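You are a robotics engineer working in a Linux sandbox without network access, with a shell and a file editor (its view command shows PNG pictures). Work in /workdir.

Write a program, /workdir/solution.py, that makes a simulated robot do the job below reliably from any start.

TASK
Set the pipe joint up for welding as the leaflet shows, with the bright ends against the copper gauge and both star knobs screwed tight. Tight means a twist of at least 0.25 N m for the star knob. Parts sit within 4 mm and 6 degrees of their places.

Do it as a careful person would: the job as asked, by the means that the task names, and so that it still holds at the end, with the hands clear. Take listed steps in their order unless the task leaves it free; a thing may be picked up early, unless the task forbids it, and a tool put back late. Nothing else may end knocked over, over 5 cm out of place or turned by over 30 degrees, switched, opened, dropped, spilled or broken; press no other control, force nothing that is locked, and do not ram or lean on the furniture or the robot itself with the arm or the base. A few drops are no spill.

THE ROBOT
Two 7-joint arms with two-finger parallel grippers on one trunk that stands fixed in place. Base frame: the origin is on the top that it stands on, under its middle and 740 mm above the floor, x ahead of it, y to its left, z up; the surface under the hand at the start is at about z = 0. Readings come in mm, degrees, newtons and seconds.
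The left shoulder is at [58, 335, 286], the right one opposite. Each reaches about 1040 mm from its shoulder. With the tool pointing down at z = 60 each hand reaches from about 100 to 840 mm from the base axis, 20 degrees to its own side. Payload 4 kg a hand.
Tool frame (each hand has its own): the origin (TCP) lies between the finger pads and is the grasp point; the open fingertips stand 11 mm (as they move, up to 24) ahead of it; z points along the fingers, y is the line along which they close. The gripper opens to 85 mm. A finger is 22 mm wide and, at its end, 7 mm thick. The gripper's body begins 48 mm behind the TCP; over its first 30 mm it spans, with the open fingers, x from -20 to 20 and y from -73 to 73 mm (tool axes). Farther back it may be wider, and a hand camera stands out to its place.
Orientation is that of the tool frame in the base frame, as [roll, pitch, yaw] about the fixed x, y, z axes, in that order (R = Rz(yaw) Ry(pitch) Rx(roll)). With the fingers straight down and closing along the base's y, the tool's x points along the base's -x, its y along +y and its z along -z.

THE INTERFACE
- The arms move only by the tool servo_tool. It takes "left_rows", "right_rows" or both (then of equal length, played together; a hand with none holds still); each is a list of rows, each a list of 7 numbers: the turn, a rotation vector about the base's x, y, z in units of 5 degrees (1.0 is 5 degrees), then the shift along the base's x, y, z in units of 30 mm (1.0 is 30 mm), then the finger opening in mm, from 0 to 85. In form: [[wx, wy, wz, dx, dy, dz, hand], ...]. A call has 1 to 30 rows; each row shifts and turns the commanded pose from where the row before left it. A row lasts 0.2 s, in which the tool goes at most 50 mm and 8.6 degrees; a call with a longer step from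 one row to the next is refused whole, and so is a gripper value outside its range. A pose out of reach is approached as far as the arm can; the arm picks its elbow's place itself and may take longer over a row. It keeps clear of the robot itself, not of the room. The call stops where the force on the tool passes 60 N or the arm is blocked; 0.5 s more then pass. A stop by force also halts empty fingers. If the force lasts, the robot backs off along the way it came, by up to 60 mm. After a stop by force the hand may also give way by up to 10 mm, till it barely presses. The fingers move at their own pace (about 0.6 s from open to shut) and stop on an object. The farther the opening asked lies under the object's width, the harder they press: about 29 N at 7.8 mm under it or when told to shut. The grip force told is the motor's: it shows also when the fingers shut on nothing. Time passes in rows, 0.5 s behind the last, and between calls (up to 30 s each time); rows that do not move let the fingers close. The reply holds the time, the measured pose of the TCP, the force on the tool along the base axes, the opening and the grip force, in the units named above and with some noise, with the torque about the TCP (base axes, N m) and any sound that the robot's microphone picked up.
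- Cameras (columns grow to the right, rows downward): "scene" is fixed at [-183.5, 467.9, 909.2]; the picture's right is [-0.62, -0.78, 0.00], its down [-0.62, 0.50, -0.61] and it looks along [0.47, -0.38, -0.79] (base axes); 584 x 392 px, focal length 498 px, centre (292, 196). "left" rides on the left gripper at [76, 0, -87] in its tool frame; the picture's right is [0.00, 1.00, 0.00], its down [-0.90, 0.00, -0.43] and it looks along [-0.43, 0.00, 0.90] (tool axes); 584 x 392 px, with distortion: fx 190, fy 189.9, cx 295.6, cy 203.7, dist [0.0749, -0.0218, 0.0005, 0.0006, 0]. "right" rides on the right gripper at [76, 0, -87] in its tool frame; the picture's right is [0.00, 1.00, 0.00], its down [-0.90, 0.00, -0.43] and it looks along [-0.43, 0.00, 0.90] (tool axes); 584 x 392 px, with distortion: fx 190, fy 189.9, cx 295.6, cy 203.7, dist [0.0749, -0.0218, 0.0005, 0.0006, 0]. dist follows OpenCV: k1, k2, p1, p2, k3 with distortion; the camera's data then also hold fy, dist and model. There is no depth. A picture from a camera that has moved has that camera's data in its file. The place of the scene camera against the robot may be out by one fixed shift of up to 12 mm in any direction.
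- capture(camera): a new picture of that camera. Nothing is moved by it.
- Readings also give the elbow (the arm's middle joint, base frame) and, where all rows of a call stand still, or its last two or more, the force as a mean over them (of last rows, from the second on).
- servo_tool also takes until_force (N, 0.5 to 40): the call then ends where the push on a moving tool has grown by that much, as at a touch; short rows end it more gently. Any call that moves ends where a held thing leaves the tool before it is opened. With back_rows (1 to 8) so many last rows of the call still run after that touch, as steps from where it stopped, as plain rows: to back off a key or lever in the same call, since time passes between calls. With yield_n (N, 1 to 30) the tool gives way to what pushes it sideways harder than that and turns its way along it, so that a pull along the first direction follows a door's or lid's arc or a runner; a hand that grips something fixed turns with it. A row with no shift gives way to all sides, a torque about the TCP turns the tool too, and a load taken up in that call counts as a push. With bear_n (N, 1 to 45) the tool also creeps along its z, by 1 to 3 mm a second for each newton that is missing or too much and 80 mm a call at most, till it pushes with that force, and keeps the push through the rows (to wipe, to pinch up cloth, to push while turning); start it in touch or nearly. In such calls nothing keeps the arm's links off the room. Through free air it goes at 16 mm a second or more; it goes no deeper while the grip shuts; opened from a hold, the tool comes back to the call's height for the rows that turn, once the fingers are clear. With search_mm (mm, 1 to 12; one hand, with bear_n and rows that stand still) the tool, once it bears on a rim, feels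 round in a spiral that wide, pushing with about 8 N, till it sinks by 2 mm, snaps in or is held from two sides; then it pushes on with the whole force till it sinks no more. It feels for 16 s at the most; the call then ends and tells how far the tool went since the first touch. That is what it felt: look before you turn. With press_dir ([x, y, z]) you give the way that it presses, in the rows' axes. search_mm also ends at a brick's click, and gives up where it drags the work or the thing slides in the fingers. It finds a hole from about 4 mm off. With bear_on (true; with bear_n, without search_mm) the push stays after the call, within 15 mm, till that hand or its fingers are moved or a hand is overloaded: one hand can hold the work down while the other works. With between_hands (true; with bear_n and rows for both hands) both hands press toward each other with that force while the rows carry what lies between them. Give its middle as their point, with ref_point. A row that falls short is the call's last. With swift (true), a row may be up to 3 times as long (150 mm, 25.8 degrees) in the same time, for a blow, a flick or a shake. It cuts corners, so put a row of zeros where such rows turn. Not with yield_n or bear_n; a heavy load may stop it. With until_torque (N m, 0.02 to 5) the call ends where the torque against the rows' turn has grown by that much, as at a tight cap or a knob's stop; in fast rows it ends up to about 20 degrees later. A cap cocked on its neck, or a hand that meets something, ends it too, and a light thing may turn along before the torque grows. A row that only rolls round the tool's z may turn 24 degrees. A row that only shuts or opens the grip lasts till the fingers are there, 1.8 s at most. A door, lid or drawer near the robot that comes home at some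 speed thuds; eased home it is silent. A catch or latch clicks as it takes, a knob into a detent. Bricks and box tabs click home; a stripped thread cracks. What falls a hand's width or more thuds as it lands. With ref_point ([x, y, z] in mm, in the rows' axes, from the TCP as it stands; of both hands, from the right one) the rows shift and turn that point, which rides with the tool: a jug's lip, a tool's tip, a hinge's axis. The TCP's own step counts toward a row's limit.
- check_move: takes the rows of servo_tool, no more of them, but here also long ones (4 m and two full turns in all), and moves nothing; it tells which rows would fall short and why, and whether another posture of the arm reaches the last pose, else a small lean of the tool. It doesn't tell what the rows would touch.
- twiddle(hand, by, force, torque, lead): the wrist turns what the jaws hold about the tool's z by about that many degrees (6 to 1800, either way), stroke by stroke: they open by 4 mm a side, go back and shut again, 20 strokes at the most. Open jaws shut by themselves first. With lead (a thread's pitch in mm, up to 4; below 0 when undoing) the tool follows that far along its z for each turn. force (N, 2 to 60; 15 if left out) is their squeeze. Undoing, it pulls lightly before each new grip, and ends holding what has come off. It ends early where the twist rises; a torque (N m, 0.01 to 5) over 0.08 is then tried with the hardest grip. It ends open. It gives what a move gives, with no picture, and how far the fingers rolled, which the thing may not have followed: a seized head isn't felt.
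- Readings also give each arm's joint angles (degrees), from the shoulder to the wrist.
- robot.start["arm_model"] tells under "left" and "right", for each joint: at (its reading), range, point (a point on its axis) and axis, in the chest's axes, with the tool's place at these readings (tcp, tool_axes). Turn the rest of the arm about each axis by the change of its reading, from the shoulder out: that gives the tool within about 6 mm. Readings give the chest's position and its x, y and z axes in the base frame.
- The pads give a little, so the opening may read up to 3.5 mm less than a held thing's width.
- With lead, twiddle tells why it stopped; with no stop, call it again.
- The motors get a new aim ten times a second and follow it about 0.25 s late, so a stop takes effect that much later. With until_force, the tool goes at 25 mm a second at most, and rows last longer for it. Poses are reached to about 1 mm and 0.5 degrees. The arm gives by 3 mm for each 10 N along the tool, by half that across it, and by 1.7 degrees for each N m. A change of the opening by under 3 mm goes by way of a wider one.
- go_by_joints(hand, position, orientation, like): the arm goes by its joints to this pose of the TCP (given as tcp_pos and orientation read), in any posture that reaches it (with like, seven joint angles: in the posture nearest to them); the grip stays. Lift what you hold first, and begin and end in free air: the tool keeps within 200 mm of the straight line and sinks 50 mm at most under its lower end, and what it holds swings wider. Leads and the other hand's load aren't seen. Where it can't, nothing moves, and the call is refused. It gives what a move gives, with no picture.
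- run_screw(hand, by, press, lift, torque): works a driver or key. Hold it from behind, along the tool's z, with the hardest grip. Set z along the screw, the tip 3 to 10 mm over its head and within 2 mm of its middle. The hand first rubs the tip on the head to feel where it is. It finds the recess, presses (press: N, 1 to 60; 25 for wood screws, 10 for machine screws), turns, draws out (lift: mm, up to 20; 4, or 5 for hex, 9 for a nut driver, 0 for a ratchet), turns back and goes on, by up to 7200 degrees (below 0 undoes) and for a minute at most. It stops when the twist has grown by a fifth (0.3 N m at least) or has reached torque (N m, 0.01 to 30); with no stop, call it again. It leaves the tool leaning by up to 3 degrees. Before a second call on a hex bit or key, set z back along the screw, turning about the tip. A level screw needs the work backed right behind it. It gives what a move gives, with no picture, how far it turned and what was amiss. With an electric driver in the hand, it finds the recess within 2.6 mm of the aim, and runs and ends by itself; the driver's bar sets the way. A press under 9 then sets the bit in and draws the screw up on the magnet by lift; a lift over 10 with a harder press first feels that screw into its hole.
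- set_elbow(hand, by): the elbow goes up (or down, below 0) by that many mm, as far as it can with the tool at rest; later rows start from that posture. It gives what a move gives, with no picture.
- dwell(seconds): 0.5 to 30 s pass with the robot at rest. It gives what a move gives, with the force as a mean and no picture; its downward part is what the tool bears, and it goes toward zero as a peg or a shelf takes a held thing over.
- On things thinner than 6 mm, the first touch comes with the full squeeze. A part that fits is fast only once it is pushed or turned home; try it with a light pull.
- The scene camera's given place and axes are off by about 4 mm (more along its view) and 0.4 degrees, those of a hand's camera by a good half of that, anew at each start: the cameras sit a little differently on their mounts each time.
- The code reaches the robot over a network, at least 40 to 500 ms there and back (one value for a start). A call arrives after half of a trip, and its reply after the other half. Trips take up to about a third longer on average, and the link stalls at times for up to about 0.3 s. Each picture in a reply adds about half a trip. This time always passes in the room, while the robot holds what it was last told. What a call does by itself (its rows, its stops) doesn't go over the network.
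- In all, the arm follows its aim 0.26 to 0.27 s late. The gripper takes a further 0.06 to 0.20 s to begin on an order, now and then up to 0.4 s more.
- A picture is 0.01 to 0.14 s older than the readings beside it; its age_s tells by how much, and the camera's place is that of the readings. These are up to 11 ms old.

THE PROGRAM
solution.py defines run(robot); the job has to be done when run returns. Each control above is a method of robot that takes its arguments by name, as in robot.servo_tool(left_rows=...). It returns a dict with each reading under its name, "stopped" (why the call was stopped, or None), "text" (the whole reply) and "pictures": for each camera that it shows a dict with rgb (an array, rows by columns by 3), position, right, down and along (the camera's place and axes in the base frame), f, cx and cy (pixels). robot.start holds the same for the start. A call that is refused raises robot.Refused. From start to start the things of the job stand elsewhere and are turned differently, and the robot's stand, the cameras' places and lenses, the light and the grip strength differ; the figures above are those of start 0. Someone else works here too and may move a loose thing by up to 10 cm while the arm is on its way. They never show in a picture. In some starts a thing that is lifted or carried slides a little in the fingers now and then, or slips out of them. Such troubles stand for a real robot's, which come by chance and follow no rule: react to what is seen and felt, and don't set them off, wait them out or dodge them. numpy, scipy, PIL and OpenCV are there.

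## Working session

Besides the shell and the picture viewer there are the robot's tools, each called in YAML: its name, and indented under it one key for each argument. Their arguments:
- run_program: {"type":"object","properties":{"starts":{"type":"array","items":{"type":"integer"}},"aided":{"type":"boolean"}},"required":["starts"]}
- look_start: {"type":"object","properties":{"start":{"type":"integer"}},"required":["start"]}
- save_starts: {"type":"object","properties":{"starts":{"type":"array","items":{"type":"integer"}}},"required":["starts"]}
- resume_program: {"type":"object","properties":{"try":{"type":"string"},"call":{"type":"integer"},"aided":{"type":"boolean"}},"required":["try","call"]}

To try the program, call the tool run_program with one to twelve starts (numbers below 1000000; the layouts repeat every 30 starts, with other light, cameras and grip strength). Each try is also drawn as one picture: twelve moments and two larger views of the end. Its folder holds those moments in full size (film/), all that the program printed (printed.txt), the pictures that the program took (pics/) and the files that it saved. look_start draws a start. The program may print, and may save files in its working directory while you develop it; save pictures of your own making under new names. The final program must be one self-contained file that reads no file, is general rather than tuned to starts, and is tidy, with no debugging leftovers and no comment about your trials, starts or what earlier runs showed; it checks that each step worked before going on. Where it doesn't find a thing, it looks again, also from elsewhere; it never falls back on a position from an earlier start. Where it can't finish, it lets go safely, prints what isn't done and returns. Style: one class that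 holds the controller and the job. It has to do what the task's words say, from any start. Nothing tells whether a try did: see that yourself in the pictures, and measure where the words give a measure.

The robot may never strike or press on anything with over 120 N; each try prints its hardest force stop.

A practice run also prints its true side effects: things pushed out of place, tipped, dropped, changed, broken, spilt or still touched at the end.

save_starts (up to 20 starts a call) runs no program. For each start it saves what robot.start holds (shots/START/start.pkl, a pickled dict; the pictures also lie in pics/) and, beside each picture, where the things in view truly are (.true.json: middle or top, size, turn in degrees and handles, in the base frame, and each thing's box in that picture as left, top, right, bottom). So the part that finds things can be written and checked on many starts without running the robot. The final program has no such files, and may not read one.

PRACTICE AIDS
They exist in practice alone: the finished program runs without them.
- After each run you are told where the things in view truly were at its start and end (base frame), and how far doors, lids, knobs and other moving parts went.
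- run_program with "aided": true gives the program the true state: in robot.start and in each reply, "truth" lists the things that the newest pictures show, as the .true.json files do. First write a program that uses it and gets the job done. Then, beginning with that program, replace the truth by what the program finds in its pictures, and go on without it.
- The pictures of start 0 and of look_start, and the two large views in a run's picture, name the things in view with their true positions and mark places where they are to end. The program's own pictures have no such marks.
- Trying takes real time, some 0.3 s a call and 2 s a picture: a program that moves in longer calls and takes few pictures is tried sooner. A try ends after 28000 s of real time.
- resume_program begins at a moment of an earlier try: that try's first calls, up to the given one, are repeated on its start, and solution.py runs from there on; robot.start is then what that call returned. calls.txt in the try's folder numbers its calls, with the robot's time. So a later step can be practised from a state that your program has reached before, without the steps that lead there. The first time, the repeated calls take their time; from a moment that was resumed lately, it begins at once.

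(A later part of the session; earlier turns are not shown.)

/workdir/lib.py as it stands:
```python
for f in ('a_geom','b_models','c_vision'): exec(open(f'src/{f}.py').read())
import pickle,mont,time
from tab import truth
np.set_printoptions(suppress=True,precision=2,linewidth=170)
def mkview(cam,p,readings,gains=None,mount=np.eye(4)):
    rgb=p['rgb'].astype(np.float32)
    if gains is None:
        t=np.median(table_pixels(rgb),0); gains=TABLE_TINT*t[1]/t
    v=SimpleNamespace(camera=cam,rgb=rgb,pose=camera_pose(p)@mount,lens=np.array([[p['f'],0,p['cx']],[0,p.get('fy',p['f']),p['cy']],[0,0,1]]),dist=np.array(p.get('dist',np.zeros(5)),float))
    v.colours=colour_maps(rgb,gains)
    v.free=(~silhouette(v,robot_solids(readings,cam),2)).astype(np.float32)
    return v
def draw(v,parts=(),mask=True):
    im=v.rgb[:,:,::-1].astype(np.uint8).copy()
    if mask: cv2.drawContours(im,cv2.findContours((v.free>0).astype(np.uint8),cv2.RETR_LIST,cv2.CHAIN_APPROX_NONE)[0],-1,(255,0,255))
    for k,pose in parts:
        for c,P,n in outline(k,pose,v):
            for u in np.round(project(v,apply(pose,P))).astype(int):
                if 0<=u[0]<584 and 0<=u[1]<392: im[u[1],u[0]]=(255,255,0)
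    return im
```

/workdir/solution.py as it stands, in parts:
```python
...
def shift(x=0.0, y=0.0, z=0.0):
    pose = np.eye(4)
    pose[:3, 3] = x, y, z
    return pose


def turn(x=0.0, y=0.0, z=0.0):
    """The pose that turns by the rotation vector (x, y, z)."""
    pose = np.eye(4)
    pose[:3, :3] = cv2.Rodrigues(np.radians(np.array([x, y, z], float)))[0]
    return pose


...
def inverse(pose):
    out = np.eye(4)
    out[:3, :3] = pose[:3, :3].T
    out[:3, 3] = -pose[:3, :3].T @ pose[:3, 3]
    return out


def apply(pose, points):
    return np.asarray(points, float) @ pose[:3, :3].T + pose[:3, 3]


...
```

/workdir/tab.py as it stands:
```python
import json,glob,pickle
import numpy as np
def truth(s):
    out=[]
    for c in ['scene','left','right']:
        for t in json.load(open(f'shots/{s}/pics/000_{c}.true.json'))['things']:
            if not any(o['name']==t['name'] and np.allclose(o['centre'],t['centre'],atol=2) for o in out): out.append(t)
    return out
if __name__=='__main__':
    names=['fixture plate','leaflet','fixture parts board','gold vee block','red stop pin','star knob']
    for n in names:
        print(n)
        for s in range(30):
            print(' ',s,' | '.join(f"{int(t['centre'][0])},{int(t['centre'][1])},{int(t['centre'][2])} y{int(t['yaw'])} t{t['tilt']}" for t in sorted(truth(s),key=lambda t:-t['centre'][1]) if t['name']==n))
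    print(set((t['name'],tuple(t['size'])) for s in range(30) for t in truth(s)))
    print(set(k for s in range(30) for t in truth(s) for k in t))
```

```bash
cd /workdir && cat base.py solution.py | head -220; ls start0/pics; cat shots/1/pics/000_scene.true.json | head -c 2500
```

```text
import numpy as np, pickle, time
from scipy.spatial.transform import Rotation as Rot
def Rz(a): return Rot.from_euler('z',a,degrees=True).as_matrix()
def Ry(a): return Rot.from_euler('y',a,degrees=True).as_matrix()
def Rx(a): return Rot.from_euler('x',a,degrees=True).as_matrix()
DOWN=np.diag([-1.,1.,-1.])
def D(yaw,tilt=0): return Rz(yaw)@np.diag([1.,-1,-1])@Ry(tilt)   # yaw: direction of the camera side
def tip(o): return np.sqrt(57.15**2-(o/2-4.9)**2)-32.4
def ik(h,p,R):
    sg=1 if h=='left' else -1
    v=np.array(p)-309.4*R[:,2]-[60,330*sg,286]; d=np.linalg.norm(v); L1,L2=420.8,314.4
    az=np.degrees(np.arctan2(v[1],v[0]))
    q4=np.degrees(np.arccos(np.clip((d*d-L1*L1-L2*L2)/(2*L1*L2),-1,1)))
    q2=np.degrees(np.arctan2(np.hypot(v[0],v[1]),v[2])-np.arctan2(L2*np.sin(np.radians(q4)),L1+L2*np.cos(np.radians(q4))))
    a,b,c=Rot.from_matrix((Rz(az)@Ry(q2+q4)).T@R@Rz(180)).as_euler('ZYZ',degrees=True)
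    return [float(x) for x in (-sg*az,q2,0,q4,sg*a,b,sg*c)]
class B:
    def __init__(s,robot):
        s.robot=robot; s.r=robot.start; s.open={h:min(85,s.r[h+'_opening']) for h in ('left','right')}; s.shots=[]
    def pose(s,h):
        return np.array(s.r[h+'_tcp_pos'],float), Rot.from_euler('xyz',s.r[h+'_orientation'],degrees=True).as_matrix()
    def go(s,h,p,R):
        q=ik(h,p,R)
        try: s.r=s.robot.go_by_joints(hand=h,position=[float(x) for x in p],orientation=Rot.from_matrix(R).as_euler('xyz',degrees=True).tolist(),like=q)
        except s.robot.Refused as e: print('REFUSED',h,p,np.round(q),e); return False
        if np.abs(np.array(s.r[h+'_joint angles'])-q).max()>8 or s.r['stopped']: print('go',h,p,np.round(q),s.r[h+'_joint angles'],s.r['stopped'])
        return True
    def move(s,h,p,R=None,o=None,step=40,turn=8,say=False,**kw):
        p0,R0=s.pose(h)
        if R is None: R=R0
        if o is not None: s.open[h]=o
        d=np.array(p,float)-p0; w=Rot.from_matrix(R@R0.T).as_rotvec(degrees=True)
        n=int(max(1,np.ceil(np.linalg.norm(d)/step),np.ceil(np.linalg.norm(w)/turn)))
        row=[*(w/n/5),*(d/n/30),s.open[h]]
        while n>0:
            k=min(n,30); n-=k
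            s.r=s.robot.servo_tool(**{h+'_rows':[[float(x) for x in row]]*k},**kw)
            if s.r['stopped']: break
        p1,R1=s.pose(h)
        if say or s.r['stopped']: print('move',h,np.round(p,1).tolist(),'->',p1.tolist(),'ang',np.round(np.linalg.norm(Rot.from_matrix(R@R1.T).as_rotvec(degrees=True)),2),'F',s.r[h+'_ft_force'],'open',s.r[h+'_opening'],str(s.r['stopped'])[:70])
    def grip(s,h,o):
        s.open[h]=o; s.r=s.robot.servo_tool(**{h+'_rows':[[0,0,0,0,0,0,o]]*3})
    def shot(s,c,tag=''):
        r=s.robot.capture(camera=c)
        r['tag']=tag; s.shots.append({**s.r,**r}); return r['pictures'][c]
    def save(s): pickle.dump(s.shots,open('shots.pkl','wb'))
"""Sets a pipe joint up for welding on a fixture plate, in the order of the leaflet.

Lengths are in mm, angles in degrees, poses are 4 x 4 matrices. The plate's frame has its origin
on the plate's top under the gauge slot, x toward the clamp posts and y along the pipes.
"""
import itertools
from types import SimpleNamespace

import cv2
import numpy as np
from scipy import ndimage
from scipy.optimize import least_squares
from scipy.spatial.transform import Rotation

HANDS = ("left", "right")
SIDE = {"left": 1, "right": -1}


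# ---------------------------------------------------------------- poses

def shift(x=0.0, y=0.0, z=0.0):
    pose = np.eye(4)
    pose[:3, 3] = x, y, z
    return pose


def turn(x=0.0, y=0.0, z=0.0):
    """The pose that turns by the rotation vector (x, y, z)."""
    pose = np.eye(4)
    pose[:3, :3] = cv2.Rodrigues(np.radians(np.array([x, y, z], float)))[0]
    return pose


def nudge(six):
    return shift(*six[:3]) @ turn(*six[3:])


def inverse(pose):
    out = np.eye(4)
    out[:3, :3] = pose[:3, :3].T
    out[:3, 3] = -pose[:3, :3].T @ pose[:3, 3]
    return out


def apply(pose, points):
    return np.asarray(points, float) @ pose[:3, :3].T + pose[:3, 3]


def rotvec(pose):
    return Rotation.from_matrix(pose[:3, :3]).as_rotvec(degrees=True)


def apart(a, b):
    """Distance and angle between two poses."""
    return np.linalg.norm(a[:3, 3] - b[:3, 3]), np.linalg.norm(rotvec(inverse(a) @ b))


def heading(vector):
    return np.degrees(np.arctan2(vector[1], vector[0]))


def pointing_down(yaw, lean=0.0):
    """A tool with its camera toward yaw; with lean above 0 the wrist leans to the camera's side."""
    return turn(z=yaw) @ turn(y=lean) @ turn(x=180)


def box(xs, ys, zs):
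    return np.array(list(itertools.product(xs, ys, zs)), float)


def circle(radius, z, count=32, x=0.0, y=0.0):
    angle = np.arange(count) * 2 * np.pi / count
    return np.c_[x + radius * np.cos(angle), y + radius * np.sin(angle), np.full(count, float(z))]


def lathe(profile, x=0.0, y=0.0):
    """The corners of a round solid, given by (radius, z) pairs."""
    return np.vstack([circle(radius, z, x=x, y=y) for radius, z in profile])


# ---------------------------------------------------------------- cameras

def project(view, points):
    """Pixels of points of the base frame."""
    local = (np.asarray(points, float) - view.pose[:3, 3]) @ view.pose[:3, :3]
    depth = np.maximum(local[..., 2], 1.0)
    x, y = local[..., 0] / depth, local[..., 1] / depth
    square = np.minimum(x * x + y * y, 4.0)
    k1, k2, p1, p2, k3 = view.dist
    gain = 1 + square * (k1 + square * (k2 + square * k3))
    u = x * gain + 2 * p1 * x * y + p2 * (square + 2 * x * x)
    v = y * gain + 2 * p2 * x * y + p1 * (square + 2 * y * y)
    pixels = np.stack([view.lens[0, 0] * u + view.lens[0, 2], view.lens[1, 1] * v + view.lens[1, 2]], -1)
    return np.clip(pixels, -5000, 5000)


def on_level(view, pixels, z):
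    """Where the rays of these pixels meet the height z."""
    pixels = np.asarray(pixels, float).reshape(-1, 1, 2)
    flat = cv2.undistortPointsIter(pixels, view.lens, view.dist, None, None, (3, 20, 1e-5)).reshape(-1, 2)
    rays = np.c_[flat, np.ones(len(flat))] @ view.pose[:3, :3].T
    return view.pose[:3, 3] + rays * ((z - view.pose[2, 3]) / np.minimum(rays[:, 2], -1e-3))[:, None]


def sample(image, pixels):
    """An image's values at these pixels; zero outside the picture."""
    shape = pixels.shape[:-1]
    flat = pixels.reshape(-1, 2).astype(np.float32)
    count = len(flat)
    grid = np.pad(flat, ((0, 256 - count % 256), (0, 0))).reshape(-1, 256, 2)
    values = cv2.remap(image, grid, None, cv2.INTER_LINEAR)
    return values.reshape(-1, *image.shape[2:])[:count].reshape(*shape, *image.shape[2:])


def tool_pose(reply, hand):
    pose = shift(*reply[hand + "_tcp_pos"])
    pose[:3, :3] = Rotation.from_euler("xyz", reply[hand + "_orientation"], degrees=True).as_matrix()
    return pose


def camera_pose(picture):
    pose = shift(*picture["position"])
    axes = np.array([picture["right"], picture["down"], picture["along"]], float).T
    pose[:3, :3] = Rotation.from_matrix(axes).as_matrix()
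    return pose
import numpy as np, pickle, time
from scipy.spatial.transform import Rotation as Rot
def Rz(a): return Rot.from_euler('z',a,degrees=True).as_matrix()
def Ry(a): return Rot.from_euler('y',a,degrees=True).as_matrix()
def Rx(a): return Rot.from_euler('x',a,degrees=True).as_matrix()
DOWN=np.diag([-1.,1.,-1.])
def D(yaw,tilt=0): return Rz(yaw)@np.diag([1.,-1,-1])@Ry(tilt)   # yaw: direction of the camera side
def tip(o): return np.sqrt(57.15**2-(o/2-4.9)**2)-32.4
def ik(h,p,R):
    sg=1 if h=='left' else -1
    v=np.array(p)-309.4*R[:,2]-[60,330*sg,286]; d=np.linalg.norm(v); L1,L2=420.8,314.4
    az=np.degrees(np.arctan2(v[1],v[0]))
    q4=np.degrees(np.arccos(np.clip((d*d-L1*L1-L2*L2)/(2*L1*L2),-1,1)))
    q2=np.degrees(np.arctan2(np.hypot(v[0],v[1]),v[2])-np.arctan2(L2*np.sin(np.radians(q4)),L1+L2*np.cos(np.radians(q4))))
    a,b,c=Rot.from_matrix((Rz(az)@Ry(q2+q4)).T@R@Rz(180)).as_euler('ZYZ',degrees=True)
    return [float(x) for x in (-sg*az,q2,0,q4,sg*a,b,sg*c)]
class B:
    def __init__(s,robot):
        s.robot=robot; s.r=robot.start; s.open={h:min(85,s.r[h+'_opening']) for h in ('left','right')}; s.shots=[]
    def pose(s,h):
        return np.array(s.r[h+'_tcp_pos'],float), Rot.from_euler('xyz',s.r[h+'_orientation'],degrees=True).as_matrix()
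    def go(s,h,p,R):
        q=ik(h,p,R)
        try: s.r=s.robot.go_by_joints(hand=h,position=[float(x) for x in p],orientation=Rot.from_matrix(R).as_euler('xyz',degrees=True).tolist(),like=q)
        except s.robot.Refused as e: print('REFUSED',h,p,np.round(q),e); return False
        if np.abs(np.array(s.r[h+'_joint angles'])-q).max()>8 or s.r['stopped']: print('go',h,p,np.round(q),s.r[h+'_joint angles'],s.r['stopped'])
        return True
    def move(s,h,p,R=None,o=None,step=40,turn=8,say=False,**kw):
        p0,R0=s.pose(h)
        if R is None: R=R0
        if o is not None: s.open[h]=o
        d=np.array(p,float)-p0; w=Rot.from_matrix(R@R0.T).as_rotvec(degrees=True)
        n=int(max(1,np.ceil(np.linalg.norm(d)/step),np.ceil(np.linalg.norm(w)/turn)))
        row=[*(w/n/5),*(d/n/30),s.open[h]]
        while n>0:
            k=min(n,30); n-=k
            s.r=s.robot.servo_tool(**{h+'_rows':[[float(x) for x in row]]*k},**kw)
            if s.r['stopped']: break
        p1,R1=s.pose(h)
        if say or s.r['stopped']: print('move',h,np.round(p,1).tolist(),'->',p1.tolist(),'ang',np.round(np.linalg.norm(Rot.from_matrix(R@R1.T).as_rotvec(degrees=True)),2),'F',s.r[h+'_ft_force'],'open',s.r[h+'_opening'],str(s.r['stopped'])[:70])
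    def grip(s,h,o):
        s.open[h]=o; s.r=s.robot.servo_tool(**{h+'_rows':[[0,0,0,0,0,0,o]]*3})
    def shot(s,c,tag=''):
        r=s.robot.capture(camera=c)
        r['tag']=tag; s.shots.append({**s.r,**r}); return r['pictures'][c]
    def save(s): pickle.dump(s.shots,open('shots.pkl','wb'))
def run(robot):
    b=B(robot)
    park={'left':([300,400,400],D(0)),'right':([350,-330,400],D(0))}
000_left.json
000_left.png
000_right.json
000_right.png
000_scene.json
000_scene.png
{"time_s": 0.0, "things": [{"name": "gold vee block", "centre": [407.0, 416.0, 23.0], "size": [70.0, 50.0, 46.0], "yaw": -83.0, "tilt": 0, "foot_top_z": [0.0, 46.0], "box": [97, 181, 139, 216]}, {"name": "red stop pin", "centre": [128.0, 169.0, 31.0], "size": [24.0, 24.0, 62.0], "yaw": 171.0, "tilt": 0, "foot_top_z": [0.0, 62.0], "box": [246, 305, 260, 322]}, {"name": "steel pipe end", "centre": [309.0, 210.0, 30.0], "size": [42.0, 42.0, 110.0], "yaw": 0.0, "tilt": 90, "foot_top_z": [8.0, 52.0], "box": [193, 215, 250, 243]}, {"name": "blue clamp strap", "centre": [390.0, 210.0, 25.0], "size": [24.0, 112.0, 12.0], "yaw": 0.0, "tilt": 0, "foot_top_z": [19.0, 31.0], "box": [191, 184, 246, 203]}, {"name": "gold vee block", "centre": [136.0, -248.0, 23.0], "size": [70.0, 50.0, 46.0], "yaw": 162.0, "tilt": 0, "foot_top_z": [0.0, 46.0], "box": [449, 257, 480, 299]}, {"name": "red stop pin", "centre": [396.0, -426.0, 40.0], "size": [24.0, 24.0, 62.0], "yaw": -55.0, "tilt": 0, "foot_top_z": [9.0, 71.0], "box": [504, 137, 523, 157]}, {"name": "steel pipe end", "centre": [304.0, -296.0, 30.0], "size": [42.0, 42.0, 110.0], "yaw": 177.0, "tilt": 90, "foot_top_z": [8.0, 52.0], "box": [435, 184, 494, 208]}, {"name": "blue clamp strap", "centre": [385.0, -300.0, 25.0], "size": [24.0, 112.0, 12.0], "yaw": -3.0, "tilt":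 0, "foot_top_z": [19.0, 31.0], "box": [428, 154, 482, 171]}, {"name": "copper gap gauge", "centre": [390.0, 320.0, 57.0], "size": [3.0, 30.0, 95.0], "yaw": -90.0, "tilt": 0, "foot_top_z": [9.0, 104.0], "box": [156, 178, 167, 208]}, {"name": "star knob", "centre": [290.0, 386.0, 11.0], "size": [38.0, 38.0, 22.0], "yaw": -128.0, "tilt": 0, "foot_top_z": [0.0, 22.0], "box": [126, 243, 148, 262]}, {"name": "star knob", "centre": [451.0, -357.0, 20.0], "size": [38.0, 38.0, 22.0], "yaw": 111.0, "tilt": 0, "foot_top_z": [9.0, 31.0], "box": [462, 124, 482, 142]}, {"name": "leaflet", "centre": [575.0, -50.0, 133.0], "size": [420.0, 193.0, 265.0], "yaw": -90.0, "tilt": 0, "foot_top_z": [0.0, 265.0], "box": [226, 0, 435, 157]}, {"name": "fixture parts board", "centre": [320.0, 250.0, 14.0], "size": [220.0, 280.0, 27.0], "yaw": -90.0, "tilt": 0, "foot_top_z": [0.0, 27.0], "box": [147, 163, 265, 305]}, {"name": "fixture plate", "centre": [315.0, -50.0, 60.0], "size": [300.0, 180.0, 119.0], "yaw": -90.0, "tilt": 0, "foot_top_z": [0.0, 120.0], "box": [269, 157, 429, 262]}, {"name": "fixture parts board", "centre": [313.0, -336.0, 14.0], "size": [220.0, 280.0, 27.0], "yaw":
```

View /workdir/start0/pics/000_scene.png

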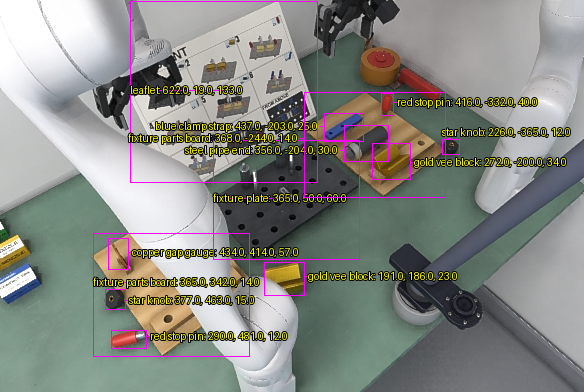

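View /workdir/runs/007_start1/film.png

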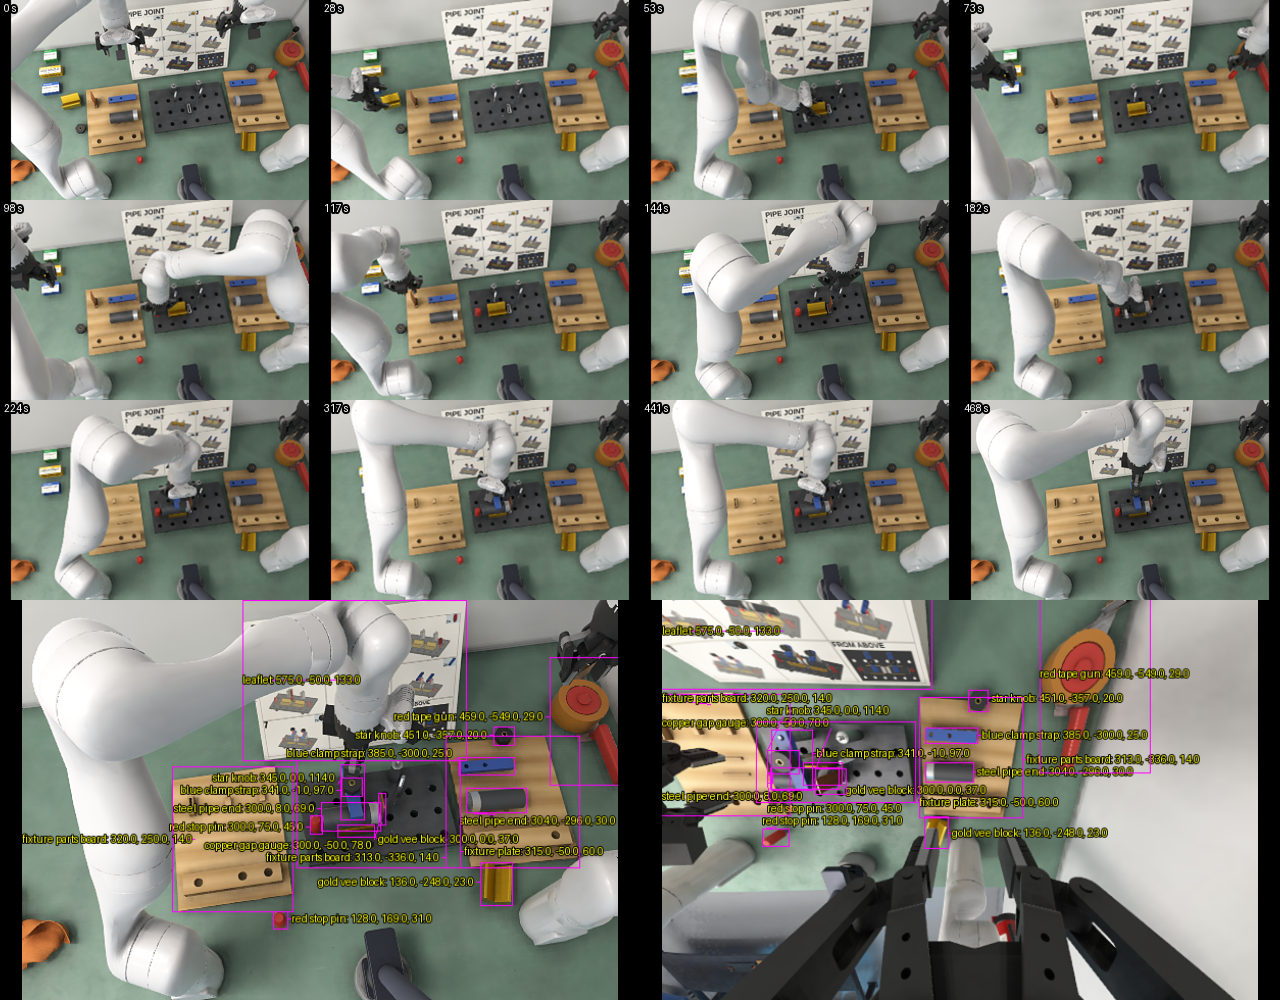

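```bash
cd /workdir && sed -n '/^def run/,$p' solution.py; cat > t5.py <<'E'
from lib import *
import collections
R=collections.defaultdict(list)
for s in range(30):
    T=truth(s); p=[t for t in T if t['name']=='fixture plate'][0]
    P=shift(*p['centre'][:2],30)@turn(z=p['yaw']+90)@shift(x=-15)
    for t in T: R[t['name']].append([*apply(inverse(P),t['centre'])[:2],t['centre'][2],t['tilt'],s])
    print(s,P[:2,3],p['yaw'],len(T),end=' | ')
print()
for n,r in R.items():
    r=np.array(r); print(n,len(r),r.min(0)[:4],r.max(0)[:4],[(int(x[4]),int(x[3])) for x in r if x[3]>3 and n!='steel pipe end'][:30])
d=pickle.load(open('shots/1/start.pkl','rb')); print(d['arm_model']['left'])
E
python3 t5.py
```

```text
def run(robot):
    b=B(robot)
    park={'left':([300,400,400],D(0)),'right':([350,-330,400],D(0))}
    for h in park: b.go(h,*park[h])
    PL=shift(300,-50,30)
    def tr(n):
        return [(t['centre'],t['yaw'],t['tilt']) for t in b.robot.capture(camera='scene')['truth'] if n in t['name']]
    def fine(h,T):
        b.move(h,T[:3,3],T[:3,:3],step=15)
        for i in range(3):
            p,R=b.pose(h); e=T[:3,3]-p; w=Rot.from_matrix(T[:3,:3]@R.T).as_rotvec(degrees=True)
            if np.linalg.norm(e[:2])<.3 and np.linalg.norm(w)<.3: break
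            b.move(h,T[:3,3],T[:3,:3])
    def job(h,name,src,goal,G,w,o0,o1,drop,zup=230,release=True):
        T=src@G@shift(z=-tip(w)); R=T[:3,:3]
        b.go(h,[*T[:2,3],200],R); b.grip(h,o0); fine(h,shift(z=40)@T)
        b.move(h,T[:3,3],R,step=10,until_force=5); b.grip(h,0); hold=inverse(tool_pose(b.r,h))@src; print(name,b.r[h+'_opening'],b.r[h+'_gripper_force'])
        hold[1,3]=0
        b.move(h,[*T[:2,3],zup],R,step=20); b.shot(h,name+' lifted')
        T=goal@inverse(hold); R=T[:3,:3]
        b.go(h,[*T[:2,3],zup],R); fine(h,shift(z=drop+10)@T); b.shot(h,name+' above'); fine(h,shift(z=drop+3)@T)
        p,R1=b.pose(h); print(' aim',np.round(T[:3,3],1),'at',p)
        b.move(h,p-[0,0,drop+6],R1,step=2,until_force=5,say=True); print('   torque',b.r[h+'_wrist_torque'], b.r['text'].split('\n')[-1][:200])
        b.r=robot.servo_tool(**{h+'_rows':[[0,0,0,0,0,0,0]]*4},bear_n=8,press_dir=[0,0,-1]); print('  bear',b.r[h+'_tcp_pos'],b.r[h+'_ft_force'],b.r['text'].split('\n')[-1][:300])
        b.shot(h,name+' in')
        if release:
            b.grip(h,o1); p,R1=b.pose(h); b.move(h,p+[0,0,10]-R1[:,2]*30,R1,step=10); b.move(h,[*p[:2],zup],R1); b.shot(h,name+' done'); print('  truth',tr(name))
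    job('left','vee',shift(407,416,16)@turn(z=-83),PL@shift(0,50,0)@turn(z=-90),shift(-5,0,20)@pointing_down(0,-35)@shift(z=10),50,70,60,16)
    b.go('left',*park['left'])
    job('right','pin',shift(396,-426,25),PL@shift(0,125,0),shift(0,0,22)@pointing_down(0),24,50,40,16)
    b.go('right',*park['right'])
    job('left','gauge',shift(390,320,9),PL@turn(z=0),shift(0,0,72)@pointing_down(0),3,30,25,14,260)
    job('left','pipe',shift(309,210,30),PL@shift(0,57.3,38.7),shift(0,20,0)@pointing_down(-90,-15)@shift(z=6),42,60,52,22,230)
    job('left','strap',shift(390,210,19)@turn(z=90),PL@shift(41,50,59.7),shift(-8,0,1)@pointing_down(180),24,45,36,30,230)
    h='left'
    job('left','knob',shift(290,386,0),PL@shift(45,50,89.5),shift(0,0,7)@pointing_down(-30),38,55,50,1,230,False)
    for i in range(6):
        b.r=robot.twiddle(hand=h,by=720,force=15,torque=.4,lead=1.25)
        print('tw',b.r[h+'_tcp_pos'],b.r[h+'_orientation'],b.r[h+'_opening'],b.r['time_s'],b.r['stopped'],'|',b.r['text'].split('chest axes')[-1][60:]); print(tr('knob'))
        if i==0: print(list(b.r.keys()))
        b.shot(h,'tw')
        if b.r['stopped']: break
    b.open[h]=55; p,R=b.pose(h); b.move(h,p+[0,0,100],R); b.shot(h,'end')
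    b.save()
0 [350.  50.] -90.0 15 | 1 [300. -50.] -90.0 15 | 2 [350.  50.] -90.0 16 | 3 [350. -50.] -90.0 15 | 4 [350. -50.] -90.0 15 | 5 [ 350. -100.] -90.0 16 | 6 [350.  50.] -90.0 16 | 7 [350. -50.] -90.0 16 | 8 [350. -50.] -90.0 15 | 9 [ 424.39 -282.61] -45.0 15 | 10 [350. -50.] -90.0 15 | 11 [250.  50.] -90.0 16 | 12 [350. -50.] -90.0 16 | 13 [350. -50.] -90.0 15 | 14 [ 300. -100.] -90.0 16 | 15 [350.  50.] -90.0 16 | 16 [350. -50.] -90.0 16 | 17 [350.  50.] -90.0 16 | 18 [350. 100.] -90.0 16 | 19 [350. -50.] -90.0 16 | 20 [350.  50.] -90.0 15 | 21 [300.  50.] -90.0 15 | 22 [350.   0.] -90.0 16 | 23 [300.  50.] -90.0 16 | 24 [300. 100.] -90.0 16 | 25 [300.   0.] -90.0 16 | 26 [300.  50.] -90.0 16 | 27 [ 350. -100.] -90.0 16 | 28 [350.  50.] -90.0 16 | 29 [350. 100.] -90.0 16 | 
gold vee block 60 [-183. -374.   22.    0.] [197. 466.  34.  40.] [(11, 40), (12, 11), (28, 9)]
red stop pin 60 [-172. -456.   12.    0.] [180. 465.  41.  96.] [(0, 90), (3, 90), (6, 4), (11, 90), (13, 96), (14, 4), (15, 90)]
steel pipe end 60 [ -15. -268.   30.   90.] [ 11.46 262.    30.    90.  ] []
blue clamp strap 60 [  66. -270.   25.    0.] [ 92.07 261.    25.     0.  ] []
copper gap gauge 30 [ 77. 349.  57.   0.] [ 91. 371.  57.   0.] []
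star knob 59 [-275. -489.   11.    0.] [155. 475.  20.  35.] [(0, 35), (0, 10), (2, 7), (7, 8), (8, 8), (10, 8), (17, 8), (19, 8), (20, 8), (29, 8)]
fixture parts board 57 [   0. -308.   14.    0.] [ 21.36 302.    14.     0.  ] []
leaflet 30 [272. -73. 133.   0.] [282.  75. 133.   0.] []
fixture plate 30 [15.  0. 60.  0.] [15.  0. 60.  0.] []
contact tip box 11 [185. 550.  14.   0.] [185. 550.  14.   0.] []
red tape gun 10 [ 159. -500.   29.    0.] [ 159. -499.   29.    0.] []
gas nozzle box 3 [265. 550.  18.   0.] [265. 550.  18.   0.] []
{'at': [-19.0, 23.23, -61.65, 88.74, 20.62, 80.37, 135.79], 'range': [[-175.0, 175.0], [-126.0, 126.0], [-175.0, 175.0], [2.0, 145.0], [-175.0, 175.0], [-117.0, 117.0], [-175.0, 175.0]], 'point': [[60.0, 330.0, -128.3], [58.3, 335.1, 0.0], [134.6, 368.1, 193.4], [209.2, 390.6, 388.9], [352.7, 242.8, 356.3], [427.4, 169.9, 338.6], [427.4, 169.8, 171.1]], 'axis': [[0.0, 0.0, -1.0], [-0.3255, 0.9455, 0.0], [0.3729, 0.1284, 0.9189], [0.6102, 0.7122, -0.3471], [0.707, -0.6872, -0.1671], [0.697, 0.7171, 0.0], [0.0002, -0.0001, -1.0]], 'slides': [False, False, False, False, False, False, False], 'tcp': [427.4, 169.7, 29.1], 'tool_axes': [[-1.0, -0.0005, -0.0002], [-0.0005, 1.0, -0.0001], [0.0002, -0.0001, -1.0]]}
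```

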